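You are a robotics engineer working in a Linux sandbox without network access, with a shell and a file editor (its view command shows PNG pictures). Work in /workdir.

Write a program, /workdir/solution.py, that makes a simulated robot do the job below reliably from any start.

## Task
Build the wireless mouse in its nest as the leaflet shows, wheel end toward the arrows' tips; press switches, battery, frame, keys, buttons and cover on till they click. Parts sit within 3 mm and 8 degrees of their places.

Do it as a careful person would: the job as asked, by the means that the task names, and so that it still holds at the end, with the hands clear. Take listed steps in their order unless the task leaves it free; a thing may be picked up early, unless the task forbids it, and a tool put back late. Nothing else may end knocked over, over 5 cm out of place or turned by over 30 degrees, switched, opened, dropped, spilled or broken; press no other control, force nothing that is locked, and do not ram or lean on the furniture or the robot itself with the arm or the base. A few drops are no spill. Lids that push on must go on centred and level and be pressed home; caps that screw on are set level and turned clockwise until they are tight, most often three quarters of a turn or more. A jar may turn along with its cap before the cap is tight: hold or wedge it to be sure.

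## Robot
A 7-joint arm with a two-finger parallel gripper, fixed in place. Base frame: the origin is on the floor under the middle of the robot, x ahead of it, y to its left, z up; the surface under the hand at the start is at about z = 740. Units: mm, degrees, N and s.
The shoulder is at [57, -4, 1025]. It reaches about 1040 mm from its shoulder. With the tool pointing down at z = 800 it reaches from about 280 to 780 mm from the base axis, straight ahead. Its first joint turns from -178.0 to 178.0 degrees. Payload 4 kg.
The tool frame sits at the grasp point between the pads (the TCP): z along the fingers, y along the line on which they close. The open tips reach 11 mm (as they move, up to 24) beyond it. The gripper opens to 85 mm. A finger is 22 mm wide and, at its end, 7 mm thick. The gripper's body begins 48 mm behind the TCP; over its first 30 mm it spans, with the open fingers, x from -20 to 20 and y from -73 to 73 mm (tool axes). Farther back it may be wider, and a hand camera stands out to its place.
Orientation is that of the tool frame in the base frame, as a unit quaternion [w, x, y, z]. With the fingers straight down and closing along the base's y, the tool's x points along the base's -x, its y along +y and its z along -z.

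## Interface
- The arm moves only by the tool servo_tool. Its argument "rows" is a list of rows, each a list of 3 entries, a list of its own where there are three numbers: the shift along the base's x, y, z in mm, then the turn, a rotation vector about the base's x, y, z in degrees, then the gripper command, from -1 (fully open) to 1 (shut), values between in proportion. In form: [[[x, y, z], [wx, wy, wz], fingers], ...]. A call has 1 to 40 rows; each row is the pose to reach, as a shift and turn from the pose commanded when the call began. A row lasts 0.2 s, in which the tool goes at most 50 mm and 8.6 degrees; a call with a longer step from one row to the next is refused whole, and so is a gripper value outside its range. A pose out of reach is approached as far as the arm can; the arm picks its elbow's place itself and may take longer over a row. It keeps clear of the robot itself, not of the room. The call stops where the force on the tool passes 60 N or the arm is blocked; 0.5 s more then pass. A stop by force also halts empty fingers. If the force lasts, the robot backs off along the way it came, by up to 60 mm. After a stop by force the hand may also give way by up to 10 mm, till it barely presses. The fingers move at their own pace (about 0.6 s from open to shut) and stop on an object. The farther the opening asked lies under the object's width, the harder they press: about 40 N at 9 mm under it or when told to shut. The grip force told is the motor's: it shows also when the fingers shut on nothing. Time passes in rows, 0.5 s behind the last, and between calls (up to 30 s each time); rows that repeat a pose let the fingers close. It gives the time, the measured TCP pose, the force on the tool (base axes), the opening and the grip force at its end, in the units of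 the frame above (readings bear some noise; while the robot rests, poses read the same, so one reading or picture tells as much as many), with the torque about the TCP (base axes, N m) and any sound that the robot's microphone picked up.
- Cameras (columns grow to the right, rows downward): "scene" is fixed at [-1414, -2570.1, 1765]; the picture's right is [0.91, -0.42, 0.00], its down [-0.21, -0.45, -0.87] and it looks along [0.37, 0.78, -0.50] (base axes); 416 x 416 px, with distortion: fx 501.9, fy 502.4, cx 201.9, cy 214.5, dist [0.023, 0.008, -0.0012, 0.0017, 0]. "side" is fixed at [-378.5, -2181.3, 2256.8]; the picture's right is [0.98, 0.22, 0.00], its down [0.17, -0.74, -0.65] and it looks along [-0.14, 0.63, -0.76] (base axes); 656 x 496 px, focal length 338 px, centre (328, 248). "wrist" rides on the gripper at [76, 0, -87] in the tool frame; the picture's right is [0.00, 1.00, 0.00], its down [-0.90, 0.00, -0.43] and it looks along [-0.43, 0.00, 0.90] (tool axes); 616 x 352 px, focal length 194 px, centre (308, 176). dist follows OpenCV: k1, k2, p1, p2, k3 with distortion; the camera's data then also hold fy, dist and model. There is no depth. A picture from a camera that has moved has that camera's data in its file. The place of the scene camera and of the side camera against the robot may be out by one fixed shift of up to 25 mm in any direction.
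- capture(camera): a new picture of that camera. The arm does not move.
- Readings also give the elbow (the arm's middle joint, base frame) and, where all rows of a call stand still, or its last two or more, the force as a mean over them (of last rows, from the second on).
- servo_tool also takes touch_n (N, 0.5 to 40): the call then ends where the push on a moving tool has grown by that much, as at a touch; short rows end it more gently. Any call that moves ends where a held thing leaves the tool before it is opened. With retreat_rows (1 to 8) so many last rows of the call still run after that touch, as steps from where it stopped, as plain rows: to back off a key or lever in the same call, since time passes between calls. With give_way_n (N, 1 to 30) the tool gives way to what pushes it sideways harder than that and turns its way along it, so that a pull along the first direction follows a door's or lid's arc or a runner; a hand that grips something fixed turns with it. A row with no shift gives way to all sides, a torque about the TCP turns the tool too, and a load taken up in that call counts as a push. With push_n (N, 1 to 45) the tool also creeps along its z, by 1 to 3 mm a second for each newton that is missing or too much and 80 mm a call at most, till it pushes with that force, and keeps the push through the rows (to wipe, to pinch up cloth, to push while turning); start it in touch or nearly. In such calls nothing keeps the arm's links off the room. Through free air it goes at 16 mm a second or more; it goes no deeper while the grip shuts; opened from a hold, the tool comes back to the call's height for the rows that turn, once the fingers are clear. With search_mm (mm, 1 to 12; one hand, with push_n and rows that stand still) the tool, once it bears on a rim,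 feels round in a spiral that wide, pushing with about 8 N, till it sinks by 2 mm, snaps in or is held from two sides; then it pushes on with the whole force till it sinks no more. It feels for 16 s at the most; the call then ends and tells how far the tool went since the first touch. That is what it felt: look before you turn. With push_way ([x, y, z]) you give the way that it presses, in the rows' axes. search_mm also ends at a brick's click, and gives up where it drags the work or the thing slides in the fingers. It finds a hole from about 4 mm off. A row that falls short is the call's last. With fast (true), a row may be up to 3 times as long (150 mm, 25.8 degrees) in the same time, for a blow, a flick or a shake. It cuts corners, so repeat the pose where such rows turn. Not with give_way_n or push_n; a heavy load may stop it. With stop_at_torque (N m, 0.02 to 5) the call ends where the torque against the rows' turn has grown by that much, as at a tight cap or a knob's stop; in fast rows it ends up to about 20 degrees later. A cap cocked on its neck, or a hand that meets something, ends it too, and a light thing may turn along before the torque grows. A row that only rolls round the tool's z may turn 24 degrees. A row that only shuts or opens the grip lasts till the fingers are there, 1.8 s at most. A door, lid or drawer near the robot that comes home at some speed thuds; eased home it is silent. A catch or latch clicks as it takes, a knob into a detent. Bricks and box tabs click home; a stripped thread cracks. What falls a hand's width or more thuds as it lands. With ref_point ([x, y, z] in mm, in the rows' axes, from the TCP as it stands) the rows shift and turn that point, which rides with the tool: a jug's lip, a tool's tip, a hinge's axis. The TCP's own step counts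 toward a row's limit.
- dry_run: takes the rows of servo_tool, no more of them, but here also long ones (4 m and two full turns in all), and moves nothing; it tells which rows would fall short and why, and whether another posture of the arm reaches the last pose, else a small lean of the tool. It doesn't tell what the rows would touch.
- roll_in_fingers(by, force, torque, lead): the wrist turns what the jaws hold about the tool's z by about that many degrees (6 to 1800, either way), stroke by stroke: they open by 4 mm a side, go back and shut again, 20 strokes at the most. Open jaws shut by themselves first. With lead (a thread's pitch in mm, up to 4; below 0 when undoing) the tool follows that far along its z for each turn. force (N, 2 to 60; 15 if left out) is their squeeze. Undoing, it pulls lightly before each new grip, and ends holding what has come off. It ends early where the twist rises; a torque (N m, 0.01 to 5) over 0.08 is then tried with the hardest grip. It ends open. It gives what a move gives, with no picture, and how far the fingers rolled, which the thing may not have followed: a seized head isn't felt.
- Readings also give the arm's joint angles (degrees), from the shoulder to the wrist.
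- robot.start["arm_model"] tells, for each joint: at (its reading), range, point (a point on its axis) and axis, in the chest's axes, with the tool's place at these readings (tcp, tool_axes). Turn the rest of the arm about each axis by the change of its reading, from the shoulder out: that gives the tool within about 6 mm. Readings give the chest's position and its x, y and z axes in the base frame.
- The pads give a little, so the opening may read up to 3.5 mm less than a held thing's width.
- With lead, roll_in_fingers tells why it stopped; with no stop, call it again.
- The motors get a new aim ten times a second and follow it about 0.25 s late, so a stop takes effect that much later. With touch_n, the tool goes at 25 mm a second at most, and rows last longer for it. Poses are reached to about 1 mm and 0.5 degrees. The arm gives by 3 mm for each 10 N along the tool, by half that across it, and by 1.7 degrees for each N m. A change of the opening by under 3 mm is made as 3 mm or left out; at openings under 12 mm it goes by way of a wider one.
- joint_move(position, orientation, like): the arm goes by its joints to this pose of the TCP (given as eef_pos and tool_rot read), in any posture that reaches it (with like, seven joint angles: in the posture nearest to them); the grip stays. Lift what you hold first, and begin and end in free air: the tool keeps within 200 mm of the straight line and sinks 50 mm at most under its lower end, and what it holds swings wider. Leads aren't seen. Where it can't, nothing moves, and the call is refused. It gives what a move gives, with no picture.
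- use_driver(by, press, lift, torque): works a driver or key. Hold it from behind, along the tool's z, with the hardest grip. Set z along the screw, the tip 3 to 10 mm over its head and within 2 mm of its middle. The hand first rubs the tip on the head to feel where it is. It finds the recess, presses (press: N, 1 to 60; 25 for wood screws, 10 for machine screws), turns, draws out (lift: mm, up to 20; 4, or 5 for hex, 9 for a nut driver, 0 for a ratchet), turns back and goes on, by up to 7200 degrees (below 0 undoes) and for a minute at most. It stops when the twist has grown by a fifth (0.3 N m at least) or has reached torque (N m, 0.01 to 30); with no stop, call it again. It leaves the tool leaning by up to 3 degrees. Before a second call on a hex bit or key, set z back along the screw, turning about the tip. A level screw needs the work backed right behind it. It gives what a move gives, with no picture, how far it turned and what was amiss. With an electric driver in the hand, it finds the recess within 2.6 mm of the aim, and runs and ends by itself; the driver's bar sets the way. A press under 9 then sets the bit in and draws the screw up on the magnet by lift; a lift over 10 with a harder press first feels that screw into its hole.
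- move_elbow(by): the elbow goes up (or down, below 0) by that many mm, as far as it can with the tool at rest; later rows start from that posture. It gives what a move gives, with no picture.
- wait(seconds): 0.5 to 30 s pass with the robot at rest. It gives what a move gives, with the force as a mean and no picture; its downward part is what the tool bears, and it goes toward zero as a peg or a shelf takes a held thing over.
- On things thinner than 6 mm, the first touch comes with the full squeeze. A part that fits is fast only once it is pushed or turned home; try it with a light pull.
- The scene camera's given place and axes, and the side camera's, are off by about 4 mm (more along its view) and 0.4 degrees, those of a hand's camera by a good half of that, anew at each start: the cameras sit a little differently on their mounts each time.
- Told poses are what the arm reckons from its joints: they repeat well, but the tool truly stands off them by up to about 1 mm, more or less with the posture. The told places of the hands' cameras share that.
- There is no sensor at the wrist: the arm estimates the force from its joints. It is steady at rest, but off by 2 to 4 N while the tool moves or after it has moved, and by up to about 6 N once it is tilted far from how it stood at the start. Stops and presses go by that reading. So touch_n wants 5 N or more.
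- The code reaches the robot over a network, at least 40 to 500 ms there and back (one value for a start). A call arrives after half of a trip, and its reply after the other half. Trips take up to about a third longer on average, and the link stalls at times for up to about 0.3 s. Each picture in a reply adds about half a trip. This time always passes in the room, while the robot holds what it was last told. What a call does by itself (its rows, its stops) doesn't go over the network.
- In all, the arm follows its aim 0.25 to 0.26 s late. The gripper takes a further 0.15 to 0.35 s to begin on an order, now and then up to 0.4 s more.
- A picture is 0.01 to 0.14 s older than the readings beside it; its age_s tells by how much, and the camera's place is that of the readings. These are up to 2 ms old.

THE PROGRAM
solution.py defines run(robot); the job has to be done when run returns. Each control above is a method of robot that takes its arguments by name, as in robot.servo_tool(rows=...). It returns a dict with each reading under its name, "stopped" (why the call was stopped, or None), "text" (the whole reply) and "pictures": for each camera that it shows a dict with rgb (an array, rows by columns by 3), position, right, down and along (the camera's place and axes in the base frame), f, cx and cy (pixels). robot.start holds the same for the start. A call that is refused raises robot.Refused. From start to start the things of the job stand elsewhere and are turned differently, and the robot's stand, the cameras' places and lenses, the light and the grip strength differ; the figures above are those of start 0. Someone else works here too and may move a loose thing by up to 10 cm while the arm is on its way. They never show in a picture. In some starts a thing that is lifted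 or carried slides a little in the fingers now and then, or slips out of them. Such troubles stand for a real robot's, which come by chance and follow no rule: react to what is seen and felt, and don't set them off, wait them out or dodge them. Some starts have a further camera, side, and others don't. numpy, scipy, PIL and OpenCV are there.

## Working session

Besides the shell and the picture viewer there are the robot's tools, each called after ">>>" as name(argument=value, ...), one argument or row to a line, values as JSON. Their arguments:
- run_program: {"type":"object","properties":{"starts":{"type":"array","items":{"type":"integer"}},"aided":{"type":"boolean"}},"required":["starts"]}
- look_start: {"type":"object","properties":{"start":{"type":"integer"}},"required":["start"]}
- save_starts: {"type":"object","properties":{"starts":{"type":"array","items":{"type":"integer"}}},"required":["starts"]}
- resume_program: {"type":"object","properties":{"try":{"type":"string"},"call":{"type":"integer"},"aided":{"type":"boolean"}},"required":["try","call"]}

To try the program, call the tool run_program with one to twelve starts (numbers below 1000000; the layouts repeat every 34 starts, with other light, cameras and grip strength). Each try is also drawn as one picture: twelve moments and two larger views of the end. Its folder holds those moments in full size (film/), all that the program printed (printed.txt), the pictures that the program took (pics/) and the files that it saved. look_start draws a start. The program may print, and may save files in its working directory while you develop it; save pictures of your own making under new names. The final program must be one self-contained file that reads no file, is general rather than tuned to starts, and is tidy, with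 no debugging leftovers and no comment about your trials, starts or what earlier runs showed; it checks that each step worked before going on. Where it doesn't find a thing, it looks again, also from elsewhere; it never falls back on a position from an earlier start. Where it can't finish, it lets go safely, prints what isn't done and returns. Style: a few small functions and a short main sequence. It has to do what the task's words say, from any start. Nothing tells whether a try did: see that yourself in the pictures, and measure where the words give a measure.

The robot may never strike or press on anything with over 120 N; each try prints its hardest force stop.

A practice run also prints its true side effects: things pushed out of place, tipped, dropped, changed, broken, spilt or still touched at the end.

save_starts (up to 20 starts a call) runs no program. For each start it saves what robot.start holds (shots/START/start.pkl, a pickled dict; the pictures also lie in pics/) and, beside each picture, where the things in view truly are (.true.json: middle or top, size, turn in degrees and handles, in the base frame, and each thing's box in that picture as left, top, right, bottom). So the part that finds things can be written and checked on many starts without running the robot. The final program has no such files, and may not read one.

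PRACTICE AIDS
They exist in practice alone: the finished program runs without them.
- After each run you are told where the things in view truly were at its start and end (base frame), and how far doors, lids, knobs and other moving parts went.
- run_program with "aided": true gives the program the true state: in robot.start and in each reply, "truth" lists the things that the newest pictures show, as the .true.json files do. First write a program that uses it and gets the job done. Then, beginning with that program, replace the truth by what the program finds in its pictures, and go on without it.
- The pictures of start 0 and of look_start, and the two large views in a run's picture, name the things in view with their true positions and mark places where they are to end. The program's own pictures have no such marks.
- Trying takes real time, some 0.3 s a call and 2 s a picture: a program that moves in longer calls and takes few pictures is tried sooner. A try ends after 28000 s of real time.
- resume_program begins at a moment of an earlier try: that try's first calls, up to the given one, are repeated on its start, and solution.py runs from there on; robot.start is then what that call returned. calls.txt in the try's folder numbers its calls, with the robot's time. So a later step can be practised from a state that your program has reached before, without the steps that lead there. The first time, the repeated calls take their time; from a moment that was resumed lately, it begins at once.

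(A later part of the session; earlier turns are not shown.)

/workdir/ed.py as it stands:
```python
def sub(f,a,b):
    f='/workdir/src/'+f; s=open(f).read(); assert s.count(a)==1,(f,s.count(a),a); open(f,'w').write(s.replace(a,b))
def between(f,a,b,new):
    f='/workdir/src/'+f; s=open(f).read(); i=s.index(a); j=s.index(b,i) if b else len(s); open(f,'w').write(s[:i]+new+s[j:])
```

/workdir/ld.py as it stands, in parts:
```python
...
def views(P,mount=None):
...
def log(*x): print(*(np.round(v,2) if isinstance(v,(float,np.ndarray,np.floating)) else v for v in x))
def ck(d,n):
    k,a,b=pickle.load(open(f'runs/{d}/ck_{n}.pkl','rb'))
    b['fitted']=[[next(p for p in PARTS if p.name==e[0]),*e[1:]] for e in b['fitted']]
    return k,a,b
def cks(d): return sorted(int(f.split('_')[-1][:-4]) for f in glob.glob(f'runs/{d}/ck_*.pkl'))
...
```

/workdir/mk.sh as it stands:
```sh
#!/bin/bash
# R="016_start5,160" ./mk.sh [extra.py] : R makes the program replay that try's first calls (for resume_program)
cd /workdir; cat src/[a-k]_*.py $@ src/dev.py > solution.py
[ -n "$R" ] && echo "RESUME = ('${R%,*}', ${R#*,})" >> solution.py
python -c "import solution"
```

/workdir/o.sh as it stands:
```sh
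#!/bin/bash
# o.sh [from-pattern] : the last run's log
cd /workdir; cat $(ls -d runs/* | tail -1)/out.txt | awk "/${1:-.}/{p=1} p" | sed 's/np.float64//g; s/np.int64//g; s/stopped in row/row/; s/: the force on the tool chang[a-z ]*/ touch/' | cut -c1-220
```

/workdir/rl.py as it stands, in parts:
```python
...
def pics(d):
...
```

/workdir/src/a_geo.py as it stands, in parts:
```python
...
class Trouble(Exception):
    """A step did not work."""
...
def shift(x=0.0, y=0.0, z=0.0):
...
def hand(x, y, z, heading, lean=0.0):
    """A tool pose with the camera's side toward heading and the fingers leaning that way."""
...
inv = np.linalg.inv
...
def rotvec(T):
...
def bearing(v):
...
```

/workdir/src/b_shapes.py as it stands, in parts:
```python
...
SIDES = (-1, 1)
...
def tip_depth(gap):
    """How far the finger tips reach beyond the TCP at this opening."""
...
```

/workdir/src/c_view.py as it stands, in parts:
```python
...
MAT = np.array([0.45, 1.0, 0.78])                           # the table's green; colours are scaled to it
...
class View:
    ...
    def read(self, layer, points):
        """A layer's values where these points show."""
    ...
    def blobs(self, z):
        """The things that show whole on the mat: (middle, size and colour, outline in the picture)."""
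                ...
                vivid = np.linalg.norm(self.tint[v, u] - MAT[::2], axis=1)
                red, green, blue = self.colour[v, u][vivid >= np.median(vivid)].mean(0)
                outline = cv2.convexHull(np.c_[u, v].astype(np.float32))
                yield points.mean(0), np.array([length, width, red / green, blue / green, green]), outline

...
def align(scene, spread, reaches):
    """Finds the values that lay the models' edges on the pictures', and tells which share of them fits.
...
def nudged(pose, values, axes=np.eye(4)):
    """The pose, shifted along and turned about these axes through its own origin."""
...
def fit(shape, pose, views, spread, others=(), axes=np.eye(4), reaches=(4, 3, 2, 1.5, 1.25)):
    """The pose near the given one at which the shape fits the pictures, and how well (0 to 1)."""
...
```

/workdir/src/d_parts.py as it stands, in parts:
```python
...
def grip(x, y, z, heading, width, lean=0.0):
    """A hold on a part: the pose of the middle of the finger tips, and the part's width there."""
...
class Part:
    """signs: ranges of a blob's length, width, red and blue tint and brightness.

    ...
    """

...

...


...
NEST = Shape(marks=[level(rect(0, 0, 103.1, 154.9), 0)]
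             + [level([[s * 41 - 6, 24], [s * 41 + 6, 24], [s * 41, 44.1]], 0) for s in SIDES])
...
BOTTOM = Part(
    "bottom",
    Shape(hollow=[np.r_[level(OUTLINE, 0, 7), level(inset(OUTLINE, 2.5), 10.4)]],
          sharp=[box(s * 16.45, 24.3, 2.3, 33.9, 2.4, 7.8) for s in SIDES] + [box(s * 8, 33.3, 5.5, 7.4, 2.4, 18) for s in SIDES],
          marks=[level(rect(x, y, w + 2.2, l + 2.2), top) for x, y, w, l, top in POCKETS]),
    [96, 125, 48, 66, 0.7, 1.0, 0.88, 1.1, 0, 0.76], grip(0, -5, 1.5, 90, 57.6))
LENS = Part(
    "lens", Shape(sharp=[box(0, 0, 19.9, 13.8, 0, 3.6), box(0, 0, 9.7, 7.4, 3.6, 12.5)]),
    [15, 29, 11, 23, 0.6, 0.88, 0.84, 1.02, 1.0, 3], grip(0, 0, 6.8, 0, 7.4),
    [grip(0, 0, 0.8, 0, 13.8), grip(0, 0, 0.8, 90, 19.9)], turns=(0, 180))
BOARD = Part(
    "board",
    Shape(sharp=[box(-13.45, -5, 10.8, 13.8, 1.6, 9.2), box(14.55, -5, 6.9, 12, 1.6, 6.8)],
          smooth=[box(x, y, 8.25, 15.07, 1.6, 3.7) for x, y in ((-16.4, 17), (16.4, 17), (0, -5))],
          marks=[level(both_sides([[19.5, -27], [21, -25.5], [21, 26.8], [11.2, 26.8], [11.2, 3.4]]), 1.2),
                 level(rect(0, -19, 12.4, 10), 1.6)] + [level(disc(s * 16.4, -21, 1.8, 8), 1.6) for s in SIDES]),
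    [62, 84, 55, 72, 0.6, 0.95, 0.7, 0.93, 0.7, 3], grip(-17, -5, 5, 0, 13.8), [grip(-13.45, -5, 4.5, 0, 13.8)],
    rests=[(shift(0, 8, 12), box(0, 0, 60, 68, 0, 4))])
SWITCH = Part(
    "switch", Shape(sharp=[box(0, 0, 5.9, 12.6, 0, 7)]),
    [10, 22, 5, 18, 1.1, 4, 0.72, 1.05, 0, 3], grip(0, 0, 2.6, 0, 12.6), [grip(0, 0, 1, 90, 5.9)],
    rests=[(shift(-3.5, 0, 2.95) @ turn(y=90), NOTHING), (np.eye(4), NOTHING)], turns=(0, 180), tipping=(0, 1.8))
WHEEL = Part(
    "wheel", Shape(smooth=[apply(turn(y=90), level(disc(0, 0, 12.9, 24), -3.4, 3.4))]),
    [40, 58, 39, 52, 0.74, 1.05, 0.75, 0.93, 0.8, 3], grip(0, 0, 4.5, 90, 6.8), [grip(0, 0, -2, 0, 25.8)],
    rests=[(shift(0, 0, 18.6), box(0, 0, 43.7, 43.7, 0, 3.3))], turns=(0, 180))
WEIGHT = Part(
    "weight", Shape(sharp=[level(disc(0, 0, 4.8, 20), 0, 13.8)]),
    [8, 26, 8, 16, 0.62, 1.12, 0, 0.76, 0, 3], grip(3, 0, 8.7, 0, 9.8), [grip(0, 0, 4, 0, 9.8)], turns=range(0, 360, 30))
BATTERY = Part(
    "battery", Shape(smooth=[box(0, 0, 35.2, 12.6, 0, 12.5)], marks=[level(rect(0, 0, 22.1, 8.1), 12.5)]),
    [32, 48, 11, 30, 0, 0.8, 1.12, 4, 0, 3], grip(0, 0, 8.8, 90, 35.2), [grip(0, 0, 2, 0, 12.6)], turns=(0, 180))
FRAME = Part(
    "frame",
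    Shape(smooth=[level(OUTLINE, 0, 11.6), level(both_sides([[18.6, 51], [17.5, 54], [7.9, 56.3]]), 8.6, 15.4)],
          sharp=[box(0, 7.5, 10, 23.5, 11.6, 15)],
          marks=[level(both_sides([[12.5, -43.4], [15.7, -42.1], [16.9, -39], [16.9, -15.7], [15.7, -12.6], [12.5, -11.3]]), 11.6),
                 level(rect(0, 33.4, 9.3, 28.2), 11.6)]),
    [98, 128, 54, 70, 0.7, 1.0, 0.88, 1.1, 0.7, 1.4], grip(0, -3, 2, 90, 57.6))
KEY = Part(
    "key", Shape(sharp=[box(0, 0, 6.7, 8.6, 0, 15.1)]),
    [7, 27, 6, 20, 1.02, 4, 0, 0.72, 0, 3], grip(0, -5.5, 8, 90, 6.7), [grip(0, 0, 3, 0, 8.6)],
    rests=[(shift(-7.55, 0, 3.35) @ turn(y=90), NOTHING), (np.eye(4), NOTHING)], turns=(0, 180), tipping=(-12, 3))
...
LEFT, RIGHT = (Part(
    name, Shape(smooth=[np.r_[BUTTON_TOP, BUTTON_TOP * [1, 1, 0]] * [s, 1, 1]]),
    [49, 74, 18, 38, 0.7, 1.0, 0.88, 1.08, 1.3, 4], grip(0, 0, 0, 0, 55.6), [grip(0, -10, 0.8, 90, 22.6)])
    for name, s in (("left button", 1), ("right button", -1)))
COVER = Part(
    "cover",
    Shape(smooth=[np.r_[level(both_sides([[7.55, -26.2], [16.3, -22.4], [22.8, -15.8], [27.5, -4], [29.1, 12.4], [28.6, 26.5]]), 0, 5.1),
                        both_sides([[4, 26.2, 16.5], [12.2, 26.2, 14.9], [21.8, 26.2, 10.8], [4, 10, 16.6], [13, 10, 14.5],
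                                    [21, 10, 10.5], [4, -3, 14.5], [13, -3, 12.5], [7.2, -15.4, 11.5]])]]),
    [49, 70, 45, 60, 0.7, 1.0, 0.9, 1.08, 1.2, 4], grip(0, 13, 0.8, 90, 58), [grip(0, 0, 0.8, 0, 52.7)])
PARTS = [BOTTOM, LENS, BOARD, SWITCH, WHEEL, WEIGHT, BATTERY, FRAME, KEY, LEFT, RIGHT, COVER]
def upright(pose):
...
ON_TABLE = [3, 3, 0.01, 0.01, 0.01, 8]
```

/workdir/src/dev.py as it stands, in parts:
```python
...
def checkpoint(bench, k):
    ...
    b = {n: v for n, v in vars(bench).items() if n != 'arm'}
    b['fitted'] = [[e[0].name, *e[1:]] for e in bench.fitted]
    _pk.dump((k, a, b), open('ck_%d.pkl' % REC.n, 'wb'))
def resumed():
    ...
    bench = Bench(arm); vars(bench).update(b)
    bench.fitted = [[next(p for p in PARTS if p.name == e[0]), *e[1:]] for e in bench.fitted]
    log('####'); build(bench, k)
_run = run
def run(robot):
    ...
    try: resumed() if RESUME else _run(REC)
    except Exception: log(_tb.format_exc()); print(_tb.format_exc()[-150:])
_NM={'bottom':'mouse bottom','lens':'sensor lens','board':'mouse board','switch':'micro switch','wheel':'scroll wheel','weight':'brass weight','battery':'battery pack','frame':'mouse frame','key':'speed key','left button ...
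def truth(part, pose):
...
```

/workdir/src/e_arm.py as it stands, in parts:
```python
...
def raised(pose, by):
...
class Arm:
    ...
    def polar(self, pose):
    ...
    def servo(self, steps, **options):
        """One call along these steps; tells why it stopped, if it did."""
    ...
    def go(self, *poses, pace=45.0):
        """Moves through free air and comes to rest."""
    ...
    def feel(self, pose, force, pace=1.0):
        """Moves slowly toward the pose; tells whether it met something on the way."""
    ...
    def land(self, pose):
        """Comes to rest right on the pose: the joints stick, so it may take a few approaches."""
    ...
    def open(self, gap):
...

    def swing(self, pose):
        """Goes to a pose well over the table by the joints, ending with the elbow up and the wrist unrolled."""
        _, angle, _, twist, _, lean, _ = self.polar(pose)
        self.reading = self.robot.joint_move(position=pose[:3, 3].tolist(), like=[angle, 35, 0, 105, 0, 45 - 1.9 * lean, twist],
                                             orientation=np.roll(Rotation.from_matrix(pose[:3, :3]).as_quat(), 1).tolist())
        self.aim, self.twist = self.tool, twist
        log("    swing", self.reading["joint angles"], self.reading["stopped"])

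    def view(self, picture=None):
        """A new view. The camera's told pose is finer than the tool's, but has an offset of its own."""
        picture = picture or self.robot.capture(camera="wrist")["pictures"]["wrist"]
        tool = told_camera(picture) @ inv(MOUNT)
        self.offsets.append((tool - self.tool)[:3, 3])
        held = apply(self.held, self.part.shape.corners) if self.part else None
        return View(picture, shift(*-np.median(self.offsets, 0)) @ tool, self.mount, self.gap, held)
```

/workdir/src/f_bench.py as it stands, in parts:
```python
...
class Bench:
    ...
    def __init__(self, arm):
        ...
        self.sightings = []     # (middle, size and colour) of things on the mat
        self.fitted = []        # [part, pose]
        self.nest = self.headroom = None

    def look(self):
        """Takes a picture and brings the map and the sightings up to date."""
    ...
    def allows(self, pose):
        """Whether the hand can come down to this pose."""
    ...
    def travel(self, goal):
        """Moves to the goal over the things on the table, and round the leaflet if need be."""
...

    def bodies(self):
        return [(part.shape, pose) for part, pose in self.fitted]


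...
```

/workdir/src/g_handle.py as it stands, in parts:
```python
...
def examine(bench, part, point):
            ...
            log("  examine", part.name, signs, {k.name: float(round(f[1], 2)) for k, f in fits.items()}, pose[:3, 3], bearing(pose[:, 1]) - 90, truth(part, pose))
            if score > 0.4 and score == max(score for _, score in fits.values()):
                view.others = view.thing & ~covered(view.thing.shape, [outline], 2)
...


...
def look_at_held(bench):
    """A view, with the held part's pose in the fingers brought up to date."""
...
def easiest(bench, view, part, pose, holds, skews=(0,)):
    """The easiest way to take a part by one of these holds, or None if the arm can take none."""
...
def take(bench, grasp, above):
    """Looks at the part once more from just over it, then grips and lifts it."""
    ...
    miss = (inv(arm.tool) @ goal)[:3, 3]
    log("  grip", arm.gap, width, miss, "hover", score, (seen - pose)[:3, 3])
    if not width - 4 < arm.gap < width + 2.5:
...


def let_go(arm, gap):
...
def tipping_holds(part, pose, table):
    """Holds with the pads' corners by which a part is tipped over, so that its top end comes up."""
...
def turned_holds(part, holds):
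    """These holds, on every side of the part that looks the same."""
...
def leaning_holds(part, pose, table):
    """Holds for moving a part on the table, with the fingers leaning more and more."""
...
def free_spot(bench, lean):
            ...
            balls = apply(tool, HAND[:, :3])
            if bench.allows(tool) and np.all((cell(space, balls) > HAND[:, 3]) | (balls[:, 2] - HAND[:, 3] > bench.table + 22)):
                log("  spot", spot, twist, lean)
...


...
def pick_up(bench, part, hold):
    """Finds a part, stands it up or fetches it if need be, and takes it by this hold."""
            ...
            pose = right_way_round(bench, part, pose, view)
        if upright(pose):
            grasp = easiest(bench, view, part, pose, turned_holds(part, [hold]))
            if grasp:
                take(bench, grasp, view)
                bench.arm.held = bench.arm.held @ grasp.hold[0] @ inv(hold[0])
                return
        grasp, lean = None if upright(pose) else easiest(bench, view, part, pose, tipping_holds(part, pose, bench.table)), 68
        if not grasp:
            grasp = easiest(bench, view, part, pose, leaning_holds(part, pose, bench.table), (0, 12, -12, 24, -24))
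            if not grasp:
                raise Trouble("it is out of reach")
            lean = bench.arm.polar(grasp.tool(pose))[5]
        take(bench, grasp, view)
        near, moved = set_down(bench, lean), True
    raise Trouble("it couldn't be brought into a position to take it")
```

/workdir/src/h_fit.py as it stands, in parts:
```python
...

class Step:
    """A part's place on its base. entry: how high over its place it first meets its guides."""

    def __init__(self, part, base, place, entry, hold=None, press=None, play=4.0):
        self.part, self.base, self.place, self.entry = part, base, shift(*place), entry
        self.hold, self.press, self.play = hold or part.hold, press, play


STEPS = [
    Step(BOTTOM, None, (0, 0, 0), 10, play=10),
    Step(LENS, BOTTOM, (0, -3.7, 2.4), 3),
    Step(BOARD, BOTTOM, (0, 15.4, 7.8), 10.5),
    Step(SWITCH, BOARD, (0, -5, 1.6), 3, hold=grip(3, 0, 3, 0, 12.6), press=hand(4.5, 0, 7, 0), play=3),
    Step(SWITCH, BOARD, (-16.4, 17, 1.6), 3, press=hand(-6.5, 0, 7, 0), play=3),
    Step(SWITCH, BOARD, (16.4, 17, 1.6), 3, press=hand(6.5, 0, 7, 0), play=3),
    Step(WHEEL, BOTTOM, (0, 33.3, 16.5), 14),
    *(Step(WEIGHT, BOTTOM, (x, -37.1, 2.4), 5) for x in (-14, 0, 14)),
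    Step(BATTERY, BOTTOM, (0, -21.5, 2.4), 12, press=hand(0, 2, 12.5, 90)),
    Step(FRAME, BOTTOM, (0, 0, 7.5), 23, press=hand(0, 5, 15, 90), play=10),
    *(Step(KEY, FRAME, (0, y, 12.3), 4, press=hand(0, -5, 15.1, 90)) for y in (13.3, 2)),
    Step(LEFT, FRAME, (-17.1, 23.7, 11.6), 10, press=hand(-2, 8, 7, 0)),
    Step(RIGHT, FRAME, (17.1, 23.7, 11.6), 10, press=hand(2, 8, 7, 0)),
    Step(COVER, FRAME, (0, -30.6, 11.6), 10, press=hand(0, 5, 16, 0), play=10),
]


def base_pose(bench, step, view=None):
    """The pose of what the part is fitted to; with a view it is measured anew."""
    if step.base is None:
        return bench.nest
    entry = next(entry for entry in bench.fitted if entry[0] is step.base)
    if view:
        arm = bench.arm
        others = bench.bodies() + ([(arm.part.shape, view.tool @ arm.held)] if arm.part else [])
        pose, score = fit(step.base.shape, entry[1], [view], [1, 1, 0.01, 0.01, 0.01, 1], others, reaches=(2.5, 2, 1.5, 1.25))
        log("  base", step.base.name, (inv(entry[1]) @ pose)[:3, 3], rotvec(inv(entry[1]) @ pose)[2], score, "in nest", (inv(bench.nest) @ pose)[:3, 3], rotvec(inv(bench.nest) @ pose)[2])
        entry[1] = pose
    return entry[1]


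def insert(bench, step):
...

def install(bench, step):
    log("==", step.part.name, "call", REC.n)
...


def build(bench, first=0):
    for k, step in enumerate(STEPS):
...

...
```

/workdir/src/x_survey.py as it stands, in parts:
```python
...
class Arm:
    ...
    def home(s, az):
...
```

```bash
cd /workdir; cp -r src bak/src_023; python - <<'E'
from ed import *
between('h_fit.py','class Step:','def install(','''class Step:
    """A part's place in the mouse. entry: how high over its place it first meets its guides."""

    def __init__(self, part, place, entry, hold=None, press=None, play=4.0):
        self.part, self.place, self.entry = part, shift(*place), entry
        self.hold, self.press, self.play = hold or part.hold, press, play


STEPS = [
    Step(BOTTOM, (0, 0, 0), 10, play=10),
    Step(LENS, (0, -3.5, 2.4), 3),
    Step(BOARD, (0, 15.55, 7.8), 10.5),
    Step(SWITCH, (0, 10.6, 9.4), 3, hold=grip(3, 0, 3, 0, 12.6), press=hand(4.5, 0, 6.5, 0), play=3),
    Step(SWITCH, (-16.45, 32.65, 9.4), 3, press=hand(-6.5, 0, 6.5, 0), play=3),
    Step(SWITCH, (16.45, 32.65, 9.4), 3, press=hand(6.5, 0, 6.5, 0), play=3),
    Step(WHEEL, (0, 33.5, 16.3), 14),
    *(Step(WEIGHT, (x, -36.9, 2.4), 5) for x in (-14, 0, 14)),
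    Step(BATTERY, (0, -21.6, 2.4), 5, press=hand(0, 2, 12.2, 90)),
    Step(FRAME, (0, 0, 7.7), 23, press=hand(0, 5, 15, 90), play=10),
    *(Step(KEY, (0, y, 19.9), 4, press=hand(0, -5, 15.1, 90)) for y in (13.3, 2)),
    Step(LEFT, (-17.05, 23.8, 19.5), 10, press=hand(-2, 8, 10.3, 0)),
    Step(RIGHT, (17.05, 23.8, 19.5), 10, press=hand(2, 8, 10.3, 0)),
    Step(COVER, (0, -30.9, 19.5), 5, press=hand(0, 5, 16.3, 0), play=10),
]


def mouse_pose(bench, view):
    """The pose of the nest with all that is fitted in it, as this view shows it."""
    arm = bench.arm
    held = [(arm.part.shape, view.tool @ arm.held)] if arm.part else []

    def scene(values):
        bodies = bench.bodies(nudged(bench.nest, values))
        return [(view, view.camera, *body, bodies + held) for body in bodies if body[0] is not BOTTOM.shape]

    values, score = align(scene, [0.5, 0.5, 0.01, 0.01, 0.01, 0.4], (2.5, 2, 1.5, 1.25))
    log("  base", (inv(bench.nest) @ nudged(bench.nest, values))[:3, 3], values[5], score)
    return nudged(bench.nest, values)


def insert(bench, step):
    arm = bench.arm
    bench.travel(raised(bench.nest @ step.place @ inv(arm.held), max(step.entry, 10) + 14))
    seat = mouse_pose(bench, look_at_held(bench)) @ step.place
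    goal = seat @ inv(arm.held)
    if step.part is COVER:
        arm.go(*(seat @ shift(0, -2.5, z) @ inv(arm.held) for z in (20, step.entry + 1.5)), pace=8)
    probe(bench, step, seat)
    arm.land(raised(goal, step.entry + 1.5))
    arm.clicked = False
    arm.feel(raised(goal, -4), 6)
    log("  DEPTH", (inv(seat) @ arm.tool @ arm.held)[:3, 3])
    bench.look()
    let_go(arm, step.hold[1] + step.play)
    arm.go(raised(arm.aim, 24), pace=6)
    arm.open(50)
    view = bench.look()
    pose, score = fit(step.part.shape, seat, [view], [3, 3, 0.01, 0.01, 0.01, 8], bench.bodies(), reaches=(3, 2, 1.5, 1.25))
    log("  SEAT", (inv(seat) @ pose)[:3, 3], rotvec(inv(seat) @ pose)[2], score, truth(step.part, pose))
    if step.press is not None and not arm.clicked:
        arm.open(0)
        tool = seat @ step.press @ shift(z=-tip_depth(0))
        arm.go(raised(tool, 25), raised(tool, 7))
        arm.feel(raised(tool, -6), 6)
        top = (arm.tool - tool)[2, 3]
        arm.feel(raised(arm.aim, -30), 32)
        log("  TOP", top, (arm.tool - tool)[:3, 3], "CLICK" if arm.clicked else "NOCLICK")
        arm.go(raised(tool, 25), pace=8)
        arm.open(50)
        view = bench.look()
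        pose, score = fit(step.part.shape, seat, [view], [3, 3, 0.01, 0.01, 0.01, 8], bench.bodies(), reaches=(3, 2, 1.5, 1.25))
        log("  SEAT", (inv(seat) @ pose)[:3, 3], rotvec(inv(seat) @ pose)[2], score, truth(step.part, pose))
    bench.fitted.append(step)


def probe(*_):
    pass


''')
sub('f_bench.py','''    def bodies(self):
        return [(part.shape, pose) for part, pose in self.fitted]''','''    def bodies(self, nest=None):
        """The shapes and poses of the nest and of what is fitted in it."""
        nest = self.nest if nest is None else nest
        return [(NEST, nest)] + [(step.part.shape, nest @ step.place) for step in self.fitted]''')
sub('f_bench.py','''        self.fitted = []        # [part, pose]''','''        self.fitted = []        # the steps that are done''')
sub('dev.py',"    b['fitted'] = [[e[0].name, *e[1:]] for e in bench.fitted]\n","    b['fitted'] = None\n")
sub('dev.py',"    bench.fitted = [[next(p for p in PARTS if p.name == e[0]), *e[1:]] for e in bench.fitted]\n","    bench.fitted = STEPS[:k]\n")
s=open('ld.py').read().replace("    b['fitted']=[[next(p for p in PARTS if p.name==e[0]),*e[1:]] for e in b['fitted']]\n","    b['fitted']=STEPS[:k]\n"); open('ld.py','w').write(s)
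E
cat > src/x_probe.py <<'E'


def probe(bench, step, seat):
    arm, out = bench.arm, []
    if step.part in (BOTTOM,): return
    for dx, dy in ((2.2, 0), (-2.2, 0), (0, 2.2), (0, -2.2), (1.3, 0), (-1.3, 0), (0, 1.3), (0, -1.3)):
        goal = seat @ shift(dx, dy) @ inv(arm.held)
        arm.land(raised(goal, step.entry + 1.5))
        start = (inv(seat) @ arm.tool @ arm.held)[:3, 3]
        arm.clicked = False
        arm.feel(raised(goal, -4), 6)
        end = (inv(seat) @ arm.tool @ arm.held)[:3, 3]
        out.append("(%.1f,%.1f)->%.1f%s" % (start[0], start[1], end[2], "*" if arm.clicked else ""))
        if arm.clicked: break
        arm.go(raised(goal, step.entry + 1.5), pace=6)
    log("  PROBE", *out)
    if arm.clicked: arm.land = lambda pose: arm.__delattr__("land")
    else: look_at_held(bench)
E
R="023_start9,42" ./mk.sh src/x_probe.py
```

```text
(no output)
```

>>> resume_program(
  try="023_start9",
  call=42,
  aided=true,
)

```text
start 9: the program ran to its end; ended at 1898 s after 996 calls; force stops 0; side effects: mouse key0 is still touched; picture: runs/024_start9/film.png
truly, at the start (base frame, mm): mouse bottom middle [548.0, 143.0, 749.0], turned -120.0 degrees; sensor lens middle [372.0, 195.0, 746.0], turned -166.0 degrees; mouse board middle [613.0, 251.0, 757.0], turned -86.0 degrees; scroll wheel middle [464.0, 333.0, 758.0], turned -17.0 degrees; brass weight middle [706.0, 153.0, 747.0], turned 115.0 degrees; brass weight middle [627.0, -245.0, 747.0], turned -14.0 degrees; brass weight middle [544.0, -220.0, 747.0], turned 101.0 degrees; micro switch middle [641.0, 353.0, 743.0], turned -41.0 degrees; micro switch middle [454.0, 15.0, 743.0], turned -120.0 degrees; micro switch middle [459.0, 234.0, 743.0], turned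 1.0 degrees; battery pack middle [443.0, -147.0, 746.0], turned 134.0 degrees; mouse frame middle [524.0, -67.0, 748.0], turned 73.0 degrees; speed key middle [522.0, -326.0, 743.0], turned -62.0 degrees; speed key middle [463.0, 51.0, 743.0], turned -154.0 degrees; left mouse button middle [360.0, -97.0, 748.0], turned 74.0 degrees; right mouse button middle [523.0, -271.0, 748.0], turned 29.0 degrees
truly, at the end (base frame, mm): mouse bottom middle [585.0, 30.0, 759.0], turned -90.0 degrees; mouse board middle [600.0, 30.0, 763.0], turned -90.0 degrees; scroll wheel middle [618.0, 30.0, 766.0], turned 0.0 degrees; brass weight middle [547.0, 44.0, 760.0], turned 19.0 degrees; brass weight middle [546.0, 30.0, 760.0], turned 67.0 degrees; battery pack middle [563.0, 30.0, 759.0], turned 90.0 degrees; mouse frame middle [585.0, 30.0, 766.0], turned -90.0 degrees; speed key middle [533.0, -144.0, 846.0], turned 160.0 degrees; speed key middle [598.0, 30.0, 778.0], turned 90.0 degrees; left mouse button middle [360.0, -97.0, 748.0], turned 74.0 degrees; right mouse button middle [523.0, -271.0, 748.0], turned 29.0 degrees; palm cover middle [654.0, -121.0, 748.0], turned -139.0 degrees; trackball board middle [594.0, -385.0, 757.0], turned -90.0 degrees; board rest middle [594.0, -385.0, 746.0], turned -90.0 degrees; red ball middle [699.0, -385.0, 765.0], turned -90.0 degrees; mouse leaflet middle [865.0, -6.0, 873.0], turned -89.0 degrees
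~~~~~~~~~~~~^^
Refused: it found no way there; nothing moved
```

```bash
cd /workdir; ./o.sh | grep -E "==|PROBE|DEPTH|TOP|TROUBLE|base|Error|servo" | cut -c1-200
```

```text
== bottom call 42
  base [-0.08 -0.02  0.  ] 0.05 0.79
  DEPTH [-0.64  0.44  0.44]
== lens call 63
  base [ 0.44 -0.34  0.  ] 0.17 0.81
    servo [6] [ 0.27 -0.61  3.53]  [-0.8, -0.3, 5.0] 8.0 
  PROBE (2.2,-0.1)->2.3 (-2.0,0.0)->2.5 (-0.2,2.6)->2.3 (-0.2,-2.2)->2.4 (1.6,0.1)->1.7 (-1.3,-0.1)->-0.5 (0.0,1.0)->-0.2 (-0.2,-1.1)->2.3
  DEPTH [-0.03  0.45 -0.47]
== board call 126
  base [ 0.35 -0.02  0.  ] 0.08 0.69
    servo [6] [0.94 0.5  3.48]  [1.1, 0.7, 6.6] 14.1 
  PROBE (2.3,0.3)->9.5 (-2.5,-0.1)->6.7 (-0.1,2.2)->7.2 (0.2,-2.0)->6.3 (1.1,0.0)->8.8 (-1.2,0.0)->4.4 (-0.2,1.0)->-0.2 (0.0,-1.1)->-0.6
  DEPTH [-0.84  0.08  0.06]
== switch call 197
  base [ 0.48 -0.34  0.  ] 0.11 0.67
  PROBE (2.4,-0.1)->2.5 (-2.3,0.1)->4.0 (-0.0,2.4)->1.9 (-0.1,-1.9)->2.4 (1.5,0.2)->2.4 (-1.2,-0.1)->2.4 (-0.4,1.5)->2.0 (0.3,-1.5)->2.2
  DEPTH [-0.24  0.23  2.24]
    servo [32] [-0.9  0.1 28.5] row 22: the force on the tool chan [-0.5, -0.3, 3.5] 0.0 [('heard', 'snap')]
  TOP 1.66 [0.08 0.05 0.16] CLICK
== switch call 293
  base [ 0.4  -0.12  0.  ] 0.01 0.61
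  PROBE (2.3,0.1)->0.6 (-1.9,0.0)->0.7 (-0.3,2.1)->0.5 (-0.3,-2.2)->4.9 (1.5,-0.2)->0.5 (-1.1,-0.1)->0.4 (-0.1,0.8)->0.6 (-0.0,-1.3)->0.6
  DEPTH [0.14 0.37 0.62]
    servo [32] [ 1.   0.1 28.7] row 23: the force on the tool chan [-0.8, 1.2, 3.4] 0.0 [('heard', 'snap')]
  TOP 1.26 [ 1.55  0.2  -0.04] CLICK
== switch call 392
  base [ 0.21 -0.52  0.  ] 0.22 0.59
  PROBE (2.3,0.1)->0.5 (-1.9,-0.1)->0.3 (-0.2,2.1)->1.1 (0.0,-2.4)->5.3 (1.3,0.4)->0.3 (-1.3,-0.2)->0.4 (-0.2,1.4)->0.4 (-0.3,-1.4)->5.0
  DEPTH [-0.69  1.34  0.32]
    servo [32] [ 0.2  0.8 28.6] row 24: the force on the tool chan [-2.1, -1.1, 2.9] 0.0 [('heard', 'snap')]
  TOP 1.46 [1.01 0.59 0.06] CLICK
== wheel call 482
  base [0.19 0.07 0.  ] -0.03 0.7
  PROBE (2.1,-0.1)->2.2 (-1.8,-0.3)->2.6 (-0.2,2.0)->2.5 (-0.0,-2.1)->1.7 (1.5,0.2)->0.1 (-1.2,0.1)->3.2 (-0.2,1.1)->1.2 (-0.2,-1.4)->1.9
  DEPTH [0.09 0.27 0.43]
== weight call 557
  base [ 0.43 -0.35  0.  ] 0.09 0.64
  PROBE (2.3,0.0)->-0.2 (-2.1,0.1)->5.1 (0.2,2.0)->-0.0 (0.3,-2.0)->5.1 (1.4,-0.0)->-0.1 (-1.0,-0.0)->-0.1 (-0.0,1.7)->-0.0 (0.1,-1.1)->-0.0
  DEPTH [-0.84 -0.03 -0.21]
== weight call 654
  base [ 0.31 -0.41  0.  ] 0.08 0.61
    servo [6] [ 0.38 -0.51  3.8 ]  [0.0, -1.5, 6.2] 9.9 
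  PROBE (2.0,-0.3)->0.1 (-1.8,-0.1)->5.0 (0.1,2.2)->-0.2 (-0.1,-2.4)->4.9 (1.3,0.1)->-0.2 (-1.3,0.1)->-0.2 (-0.0,1.0)->-0.3 (0.1,-1.4)->4.8
  DEPTH [-0.31  0.07 -0.29]
== weight call 723
  base [ 0.04 -0.34  0.  ] 0.08 0.53
  PROBE (2.2,0.0)->4.9 (-2.1,-0.1)->-0.2 (-0.3,2.1)->4.7 (0.2,-2.3)->4.9 (1.0,0.2)->-0.4 (-1.0,0.0)->-0.5 (0.1,1.2)->-0.1 (-0.3,-1.3)->-0.2
  DEPTH [ 0.69  0.02 -0.52]
== battery call 770
  base [-0.13  0.11  0.  ] -0.03 0.67
  PROBE (2.3,-0.1)->4.4 (-2.0,0.0)->4.2 (0.2,2.2)->4.3 (0.4,-2.1)->4.3 (1.1,-0.2)->1.1 (-1.0,-0.1)->4.4 (0.0,1.3)->4.6 (-0.1,-1.2)->1.0
  DEPTH [-0.43 -0.28  1.16]
    servo [32] [-0.5 -0.3 28.8] row 21: the force on the tool chan [-0.8, 0.1, 1.5] 0.0 [('heard', 'snap')]
  TOP 1.86 [ 0.05 -0.42  0.66] CLICK
== frame call 846
  base [0.03 0.19 0.  ] 0.02 0.88
  PROBE (2.1,0.0)->1.6 (-2.2,-0.3)->6.9 (-0.1,2.0)->2.8 (-0.1,-2.5)->1.8 (1.1,-0.2)->1.7 (-1.0,0.0)->1.9 (-0.2,0.9)->1.8 (-0.0,-1.4)->1.7
  DEPTH [-0.52  1.37  1.58]
    servo [32] [ 0.1 -0.3 28.7] row 21: the force on the tool chan [-0.4, -0.5, 2.0] 0.0 [('heard', 'snap')]
  TOP 1.66 [0.17 0.01 0.36] CLICK
== key call 934
  base [-0.07  0.14  0.  ] 0.0 0.66
  PROBE (2.0,-0.3)->3.1 (-2.1,0.1)->3.1 (-0.3,2.3)->3.1 (0.2,-2.5)->3.1 (1.5,-0.2)->3.2 (-1.1,-0.3)->3.0 (0.1,1.5)->3.3 (0.3,-1.3)->3.1
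  DEPTH [-0.3   0.27  0.88]
    servo [32] [ 0.2 -0.2 28.8] row 22: the force on the tool chan [0.7, -1.6, 2.8] 0.0 [('heard', 'snap')]
  TOP 1.26 [ 0.51 -0.18  0.06] CLICK
== key call 1025
```

```bash
cd /workdir; cat > src/x_search.py <<'E'


def probe(bench, step, seat):
    arm, out = bench.arm, []
    for dx, dy in ((1.7, -1.2),):
        goal = seat @ shift(dx, dy) @ inv(arm.held)
        arm.land(raised(goal, step.entry + 1.5))
        arm.clicked = False
        arm.feel(raised(goal, -4), 6)
        log("  first", (inv(seat) @ arm.tool @ arm.held)[:3, 3])
        t = arm.reading["clock"]
        arm.servo([(arm.aim, arm.twist)] * 2, push_n=8, search_mm=3.5)
        log("  SEARCH", arm.reading["clock"] - t, (inv(seat) @ arm.tool @ arm.held)[:3, 3], arm.reading["text"].replace("\n", " | ")[:900])
        look_at_held(bench)
    raise SystemExit
E
sed -i 's/    except Exception: log/    except (Exception, SystemExit): log/' src/dev.py
R="024_start9,934" ./mk.sh src/x_search.py
```

```text
(no output)
```

>>> resume_program(
  try="024_start9",
  call=934,
  aided=true,
)

```text
start 9: the program ran to its end; ended at 1785 s after 40 calls; force stops 0; side effects: mouse key1 is still touched; picture: runs/025_start9/film.png
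truly, at the start (base frame, mm): mouse bottom middle [548.0, 143.0, 749.0], turned -120.0 degrees; sensor lens middle [372.0, 195.0, 746.0], turned -166.0 degrees; mouse board middle [613.0, 251.0, 757.0], turned -86.0 degrees; scroll wheel middle [464.0, 333.0, 758.0], turned -17.0 degrees; brass weight middle [706.0, 153.0, 747.0], turned 115.0 degrees; brass weight middle [627.0, -245.0, 747.0], turned -14.0 degrees; brass weight middle [544.0, -220.0, 747.0], turned 101.0 degrees; micro switch middle [641.0, 353.0, 743.0], turned -41.0 degrees; micro switch middle [454.0, 15.0, 743.0], turned -120.0 degrees; micro switch middle [459.0, 234.0, 743.0], turned 1.0 degrees; battery pack middle [443.0, -147.0, 746.0], turned 134.0 degrees; mouse frame middle [524.0, -67.0, 748.0], turned 73.0 degrees; speed key middle [522.0, -326.0, 743.0], turned -62.0 degrees; speed key middle [463.0, 51.0, 743.0], turned -154.0 degrees; left mouse button middle [360.0, -97.0, 748.0], turned 74.0 degrees; right mouse button middle [523.0, -271.0, 748.0], turned 29.0 degrees
truly, at the end (base frame, mm): mouse bottom middle [585.0, 30.0, 759.0], turned -90.0 degrees; mouse board middle [600.0, 31.0, 763.0], turned -89.0 degrees; scroll wheel middle [618.0, 30.0, 766.0], turned -180.0 degrees; brass weight middle [548.0, 30.0, 759.0], turned 46.0 degrees; battery pack middle [563.0, 30.0, 759.0], turned 90.0 degrees; mouse frame middle [585.0, 30.0, 766.0], turned -90.0 degrees; speed key middle [598.0, 30.0, 778.0], turned 91.0 degrees; left mouse button middle [360.0, -97.0, 748.0], turned 74.0 degrees; right mouse button middle [523.0, -271.0, 748.0], turned 29.0 degrees; palm cover middle [654.0, -121.0, 748.0], turned -139.0 degrees; board rest middle [605.0, 251.0, 746.0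], turned -86.0 degrees; mouse leaflet middle [865.0, -6.0, 873.0], turned -89.0 degrees; wheel stand middle [464.0, 332.0, 750.0], turned -108.0 degrees; trackball board middle [594.0, -385.0, 757.0], turned -90.0 degrees; board rest middle [594.0, -385.0, 746.0], turned -90.0 degrees; red ball middle [699.0, -385.0, 765.0], turned -90.0 degrees
ne 970, in insert
    probe(bench, step, seat)
    ~~~~~^^^^^^^^^^^^^^^^^^^
  File "solution.py", line 1045, in probe
    raise SystemExit
SystemExit
```

```bash
cd /workdir; grep -A6 -E "first" $(ls -d runs/* | tail -1)/out.txt | cut -c1-1200
```

```text
  first [ 1.92 -0.86  3.64]
    servo [8, 3.5] [ 1.5  2.3 -3.9] stopped in row 2: it sank and bears again, or [1.4, 0.1, 0.0] 6.7 [('the tool went since the first touch', [1.2, 2.2, -3.5]), ('heard', 'snap')]
  SEARCH 4.5 [-0.38  0.77 -0.23] clock: 1784.7 | eef_pos: [592.9, 30.5, 802.3] | tool_rot: [0.001, 1.0, 0.007, 0.003] | wrist_force: [1.4, 0.1, 0.0] | mean force: [0.75, -0.28, 7.1] | moment: [-0.08, -0.04, 0.29] | finger_gap: 6.7 | grasp_force: 25.5 | joint angles: [10.0, 45.2, 11.6, 87.2, -10.9, 48.3, 6.2] | elbow: [355.9, 47.1, 1320.0] | joints allow a turn about the tool's z of: [220.0, -220.0] | the tool went since the first touch: [1.2, 2.2, -3.5] | chest position: [-0.0, 0.0, 1024.9] | chest axes: [[1.0, 0.0, 0.0], [0.0, 1.0, 0.0], [0.0, 0.0, 1.0]] | heard: snap | stopped in row 2: it sank and bears again, or is held from two sides; the commanded pose is now the measured one
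  held [-0.03  0.06  0.  ] [-0.    0.01  0.53] 0.8 6.7 z 770.18 T[ 0.5  0.2 -0.3] y179 t1 z[770.0, 786.0]
Traceback (most recent call last):
  File "solution.py", line 1085, in run
    try: resumed() if RESUME else _run(REC)
         ~~~~~~~^^
  File "solution.py", line 1080, in resumed
```

```bash
cd /workdir; cat > c10.py <<'E'
from ld import *
import collections
acc=collections.defaultdict(list)
inv_nm={v:k for k,v in _NM.items()}
for d in sorted(glob.glob('runs/009*')+glob.glob('runs/023*')+glob.glob('runs/013*')):
    P=[p for p in pics(d[5:]) if p['last'] is not None and p['position'][2]>880][:45]
    if not P: continue
    for v,p in zip(views(P),P):
        T=p['truth'] or []
        if not T: continue
        for m,s,o in v.blobs(746.3):
            t=min(T,key=lambda t:np.linalg.norm(np.array(t['centre'][:2])-m[:2]))
            if np.linalg.norm(np.array(t['centre'][:2])-m[:2])<14 and t['foot_top_z'][0]<753:
                dv=s[2:4]-MAT[::2]
                acc[t['name']].append([s[0],s[1],bearing(dv),np.linalg.norm(dv),s[4]])
for k in sorted(acc):
    A=np.array(acc[k]); print('%-20s %3d'%(k,len(A)),' | '.join('%5.2f %5.2f %5.2f %5.2f'%tuple(np.percentile(A[:,j],[0,3,97,100])) if j>2 else '%3.0f %3.0f %3.0f %3.0f'%tuple(np.percentile(A[:,j],[0,3,97,100])) for j in range(5)))
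E
python c10.py
```

```text
Traceback (most recent call last):
  File "/workdir/c10.py", line 4, in <module>
    inv_nm={v:k for k,v in _NM.items()}
                           ^^^
NameError: name '_NM' is not defined
```

```bash
cd /workdir; sed -i '/^inv_nm/d' c10.py; python c10.py
```

```text
battery pack          90  37  38  47  48 |  15  17  28  30 |  58  62  88  89 |  0.47  0.49  0.80  0.85 |  0.54  0.55  1.07  1.21
board rest            90   2   4  74  77 |   1   3  67  70 | -112 -91  15  16 |  0.17  0.19  0.43  0.44 |  0.51  0.76  1.66  1.72
brass weight         335  11  12  24  26 |   9  10  13  14 | -61 -46 -23   0 |  0.34  0.38  0.71  0.72 |  0.60  0.73  1.69  2.05
encoder roller        15 112 112 117 118 |  58  59  62  62 |   9   9  13  13 |  0.39  0.39  0.42  0.42 |  1.22  1.22  1.53  1.53
left mouse button     83  54  54  68  69 |  23  23  34  35 |  15  20  31  34 |  0.36  0.36  0.43  0.45 |  1.63  1.68  2.35  2.39
micro switch         387  14  14  21  22 |   8   9  15  16 |  -1   0   7   8 |  0.74  0.84  1.99  2.15 |  0.30  0.42  0.96  1.20
mouse board           16   3   4  76  76 |   2   2  68  69 | -94 -85  14  14 |  0.17  0.17  0.42  0.43 |  0.46  0.48  1.55  1.57
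mouse bottom          73   3 104 111 112 |   2  50  57  58 | -110  24  30  31 |  0.18  0.37  0.44  0.45 |  0.28  0.29  0.67  1.07
mouse frame           56 105 108 123 125 |  58  60  66  67 |  27  28  31  31 |  0.37  0.37  0.43  0.43 |  0.81  0.84  1.14  1.16
palm cover            84  53  55  66  68 |  50  51  56  56 |  24  25  29  29 |  0.37  0.38  0.43  0.44 |  1.49  1.52  1.81  1.97
red ball              20  50  52  76  78 |  42  42  44  45 |   4   4   5   5 |  1.75  1.76  2.15  2.16 |  0.39  0.39  0.43  0.43
right mouse button    63  52  55  70  70 |  23  24  33  36 |  19  19  27  28 |  0.36  0.36  0.42  0.44 |  1.61  1.64  2.06  2.10
roller holder          2 113 113 115 115 |  60  60  61  61 |  10  10  11  11 |  0.40  0.40  0.43  0.43 |  1.34  1.34  1.49  1.49
scroll wheel          73  44  45  54  60 |  42  44  48  48 |   1   2  13  13 |  0.37  0.40  0.52  0.52 |  1.00  1.02  1.45  1.49
sensor lens          103   6  20  25  27 |   2  14  18  20 | -10  24  29  31 |  0.19  0.30  0.37  0.38 |  0.95  1.17  1.51  2.16
speed key            228  17  17  24  38 |  11  12  17  19 | -20 -20 -10  -3 |  0.53  0.71  1.12  1.14 |  0.76  0.80  1.17  1.22
trackball base         1 119 119 119 119 |  97  97  97  97 |  30  30  30  30 |  0.41  0.41  0.41  0.41 |  0.83  0.83  0.83  0.83
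trackball board       43  13  71  76  77 |   3  58  63  64 | -90  11  16  17 |  0.21  0.37  0.42  0.42 |  0.61  1.34  1.65  1.68
wheel stand           10  44  44  52  52 |  43  43  48  48 |   4   4  12  12 |  0.38  0.39  0.54  0.55 |  1.08  1.08  1.37  1.42
```

```bash
cd /workdir; python - <<'E'
from ed import *
sub('c_view.py','''                red, green, blue = self.colour[v, u][vivid >= np.median(vivid)].mean(0)
''','''                red, green, blue = self.colour[v, u][vivid >= np.median(vivid)].mean(0)
                tint = np.array([red, blue]) / green - MAT[::2]
''')
sub('c_view.py','np.array([length, width, red / green, blue / green, green])','np.array([length, width, bearing(tint), np.linalg.norm(tint), green])')
for a,b in [("[96, 125, 48, 66, 0.7, 1.0, 0.88, 1.1, 0, 0.76]","[96, 125, 48, 66, 15, 40, 0.3, 0.55, 0, 0.76]"),
("[15, 29, 11, 23, 0.6, 0.88, 0.84, 1.02, 1.0, 3]","[12, 29, 9, 23, 15, 40, 0.25, 0.55, 0.95, 3]"),
("[62, 84, 55, 72, 0.6, 0.95, 0.7, 0.93, 0.7, 3]","[62, 84, 55, 72, 0, 22, 0.3, 0.6, 0.7, 3]"),
("[10, 22, 5, 18, 1.1, 4, 0.72, 1.05, 0, 3]","[6, 24, 5, 18, -6, 14, 0.6, 3, 0, 3]"),
("[40, 58, 39, 52, 0.74, 1.05, 0.75, 0.93, 0.8, 3]","[40, 62, 39, 52, -5, 20, 0.3, 0.6, 0.8, 3]"),
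("[8, 26, 8, 16, 0.62, 1.12, 0, 0.76, 0, 3]","[8, 28, 8, 17, -70, -22, 0.3, 1, 0, 3]"),
("[32, 48, 11, 30, 0, 0.8, 1.12, 4, 0, 3]","[12, 50, 11, 32, 50, 100, 0.4, 1.3, 0, 3]"),
("[98, 128, 54, 70, 0.7, 1.0, 0.88, 1.1, 0.7, 1.4]","[98, 128, 54, 70, 15, 40, 0.3, 0.55, 0.7, 1.4]"),
("[7, 27, 6, 20, 1.02, 4, 0, 0.72, 0, 3]","[7, 27, 6, 20, -22, -6, 0.45, 1.6, 0, 3]"),
("[49, 74, 18, 38, 0.7, 1.0, 0.88, 1.08, 1.3, 4]","[49, 74, 18, 38, 12, 40, 0.3, 0.55, 1.3, 4]"),
("[49, 70, 45, 60, 0.7, 1.0, 0.9, 1.08, 1.2, 4]","[49, 70, 45, 60, 15, 40, 0.3, 0.55, 1.2, 4]"),
("length, width, red and blue tint and brightness","length, width, hue, vividness and brightness")]: sub('d_parts.py',a,b)
sub('g_handle.py','if score > 0.4 and score == max','if score > 0.3 and score == max')
between('e_arm.py','    def swing(','    def view(','''    def swing(self, pose):
        """Goes to a pose well over the table by the joints, ending with the elbow up and the wrist unrolled."""
        _, angle, _, twist, _, lean, _ = self.polar(pose)
        try:
            self.reading = self.robot.joint_move(
                position=pose[:3, 3].tolist(), like=[angle, 35, 0, 105, 0, 45 - 1.9 * lean, twist],
                orientation=np.roll(Rotation.from_matrix(pose[:3, :3]).as_quat(), 1).tolist())
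        except self.robot.Refused:
            log("    NOTE swing refused")
            return self.go(pose)
        self.aim, self.twist = self.tool, twist
        log("    swing", self.reading["joint angles"], self.reading["stopped"])
        if self.reading["stopped"]:
            raise Trouble(self.reading["stopped"])

''')
sub('g_handle.py','''            if bench.allows(tool) and np.all(''','''            if bench.allows(tool) and bench.allows(raised(tool, 65)) and np.all(''')
between('g_handle.py','        if upright(pose):\n            grasp = easiest(bench, view, part, pose, turned','        take(bench, grasp, view)\n        near','''        if upright(pose):
            grasp, lean = easiest(bench, view, part, pose, turned_holds(part, [hold])), None
        else:
            grasp, lean = easiest(bench, view, part, pose, tipping_holds(part, pose, bench.table)), 68
        if not grasp or grasp.crowding:
            other = easiest(bench, view, part, pose, leaning_holds(part, pose, bench.table), (0, 12, -12, 24, -24))
            if other and (not grasp or other.crowding < grasp.crowding):
                grasp, lean = other, bench.arm.polar(other.tool(pose))[5]
        if not grasp:
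            raise Trouble("it is out of reach")
        if lean is None:
            take(bench, grasp, view)
            bench.arm.held = bench.arm.held @ grasp.hold[0] @ inv(hold[0])
            return
''')
between('h_fit.py','class Step:','def mouse_pose','''class Step:
    """A part's place in the mouse.

    entry: how high over its place it may meet its guides; lodged: how high over it it is surely in them.
    press: where the shut finger tips press it home.
    """

    def __init__(self, part, place, entry, lodged, press=None, hold=None, play=4.0):
        self.part, self.place, self.entry, self.lodged = part, shift(*place), entry, lodged
        self.press, self.hold, self.play = press, hold or part.hold, play


STEPS = [
    Step(BOTTOM, (0, 0, 0), 10, 2.5, play=10),
    Step(LENS, (0, -3.5, 2.4), 3, 1.2),
    Step(BOARD, (0, 15.55, 7.8), 10.5, 2),
    Step(SWITCH, (0, 10.6, 9.4), 3, 3.3, hand(4.5, 0, 6.5, 0), grip(3, 0, 3, 0, 12.6), play=3),
    *(Step(SWITCH, (s * 16.45, 32.8, 9.4), 3, 1.8, hand(s * 6.5, 0, 6.5, 0), play=3) for s in SIDES),
    Step(WHEEL, (0, 33.5, 16.3), 14, 1.4),
    *(Step(WEIGHT, (x, -36.6, 2.4), 5, 2.5) for x in (-14, 0, 14)),
    Step(BATTERY, (0, -21.7, 2.4), 5, 2.8, hand(0, 2, 12.2, 90)),
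    Step(FRAME, (0, 0, 7.7), 23, 2.8, hand(0, 5, 15, 90), play=10),
    *(Step(KEY, (0, y, 19.9), 4, 2.2, hand(0, -5, 15.1, 90)) for y in (13.3, 2)),
    Step(LEFT, (-17.05, 23.8, 19.5), 10, 5.2, hand(-2, 8, 10.3, 0)),
    Step(RIGHT, (17.05, 23.8, 19.5), 10, 5.2, hand(2, 8, 10.3, 0)),
    Step(COVER, (0, -30.9, 19.5), 5, 3.5, hand(0, 5, 16.3, 0), play=10),
]


''')
between('h_fit.py','def insert(','def build(','''def insert(bench, step):
    """Sets the held part into its guides, feeling for them if it lands on a rim; gives the pose of its seat."""
    arm = bench.arm
    for _ in range(3):
        bench.travel(raised(bench.nest @ step.place @ inv(arm.held), max(step.entry, 10) + 14))
        seat = mouse_pose(bench, look_at_held(bench)) @ step.place
        goal = seat @ inv(arm.held)
        if step.part is COVER:
            arm.go(*(seat @ shift(0, -2.5, z) @ inv(arm.held) for z in (20, step.entry + 1.5)), pace=8)
        arm.land(raised(goal, step.entry + 1.5))
        arm.clicked = False
        arm.feel(raised(goal, -4), 6)
        log("  DEPTH", (inv(seat) @ arm.tool @ arm.held)[:3, 3])
        if (arm.tool - goal)[2, 3] > step.lodged:
            arm.servo([(arm.aim, arm.twist)] * 2, push_n=8, search_mm=3)
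            log("  NOTE SEARCH", (inv(seat) @ arm.tool @ arm.held)[:3, 3], arm.reading["stopped"])
        if (arm.tool - goal)[2, 3] <= step.lodged:
            let_go(arm, step.hold[1] + step.play)
            arm.go(raised(arm.aim, 24), pace=6)
            return seat
        arm.go(raised(arm.aim, step.entry + 4), pace=6)
    raise Trouble("it won't go into its place")


def press(arm, tips):
    """Presses with the shut fingers, up to three times, till there is a click."""
    tool = tips @ shift(z=-tip_depth(0))
    for force in (32, 32, 38):
        if not arm.clicked:
            arm.open(0)
            arm.go(raised(tool, 25), raised(tool, 7))
            arm.feel(raised(tool, -6), 6)
            top = (arm.tool - tool)[2, 3]
            arm.feel(raised(arm.aim, -30), force)
            log("  TOP", top, (arm.tool - tool)[:3, 3], "CLICK" if arm.clicked else "NOCLICK")
            arm.go(raised(tool, 25), pace=8)
    if not arm.clicked:
        raise Trouble("it doesn't click")


def check_seated(bench, step, seat):
    bench.arm.open(50)
    pose, score = fit(step.part.shape, seat, [bench.look()], ON_TABLE, bench.bodies(), reaches=(3, 2, 1.5, 1.25))
    log("  SEAT", (inv(seat) @ pose)[:3, 3], rotvec(inv(seat) @ pose)[2], score, truth(step.part, pose))


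def install(bench, step):
    log("==", step.part.name, "call", REC.n)
    for _ in range(4):
        try:
            pick_up(bench, step.part, step.hold)
            seat = insert(bench, step)
            check_seated(bench, step, seat)
            if step.press is not None and not bench.arm.clicked:
                press(bench.arm, seat @ step.press)
                check_seated(bench, step, seat)
            return bench.fitted.append(step)
        except Trouble as trouble:
            log("  TROUBLE", REC.n, trouble, "t", bench.arm.reading["clock"], "in nest", (inv(bench.nest) @ bench.arm.tool)[:3, 3])
            arm = bench.arm
            if "click" in str(trouble) or "nowhere" in str(trouble) or "reach" in str(trouble):
                break
            let_go(arm, max(arm.gap, 30))
            arm.go(raised(arm.aim, 25))
    log("  NOTE gave up")
    bench.fitted.append(step)


''')
sub('g_handle.py','''    log("  grip", arm.gap''','''    log("  grip t", arm.reading["clock"], arm.gap''')
E
./mk.sh
```

```text
(no output)
```

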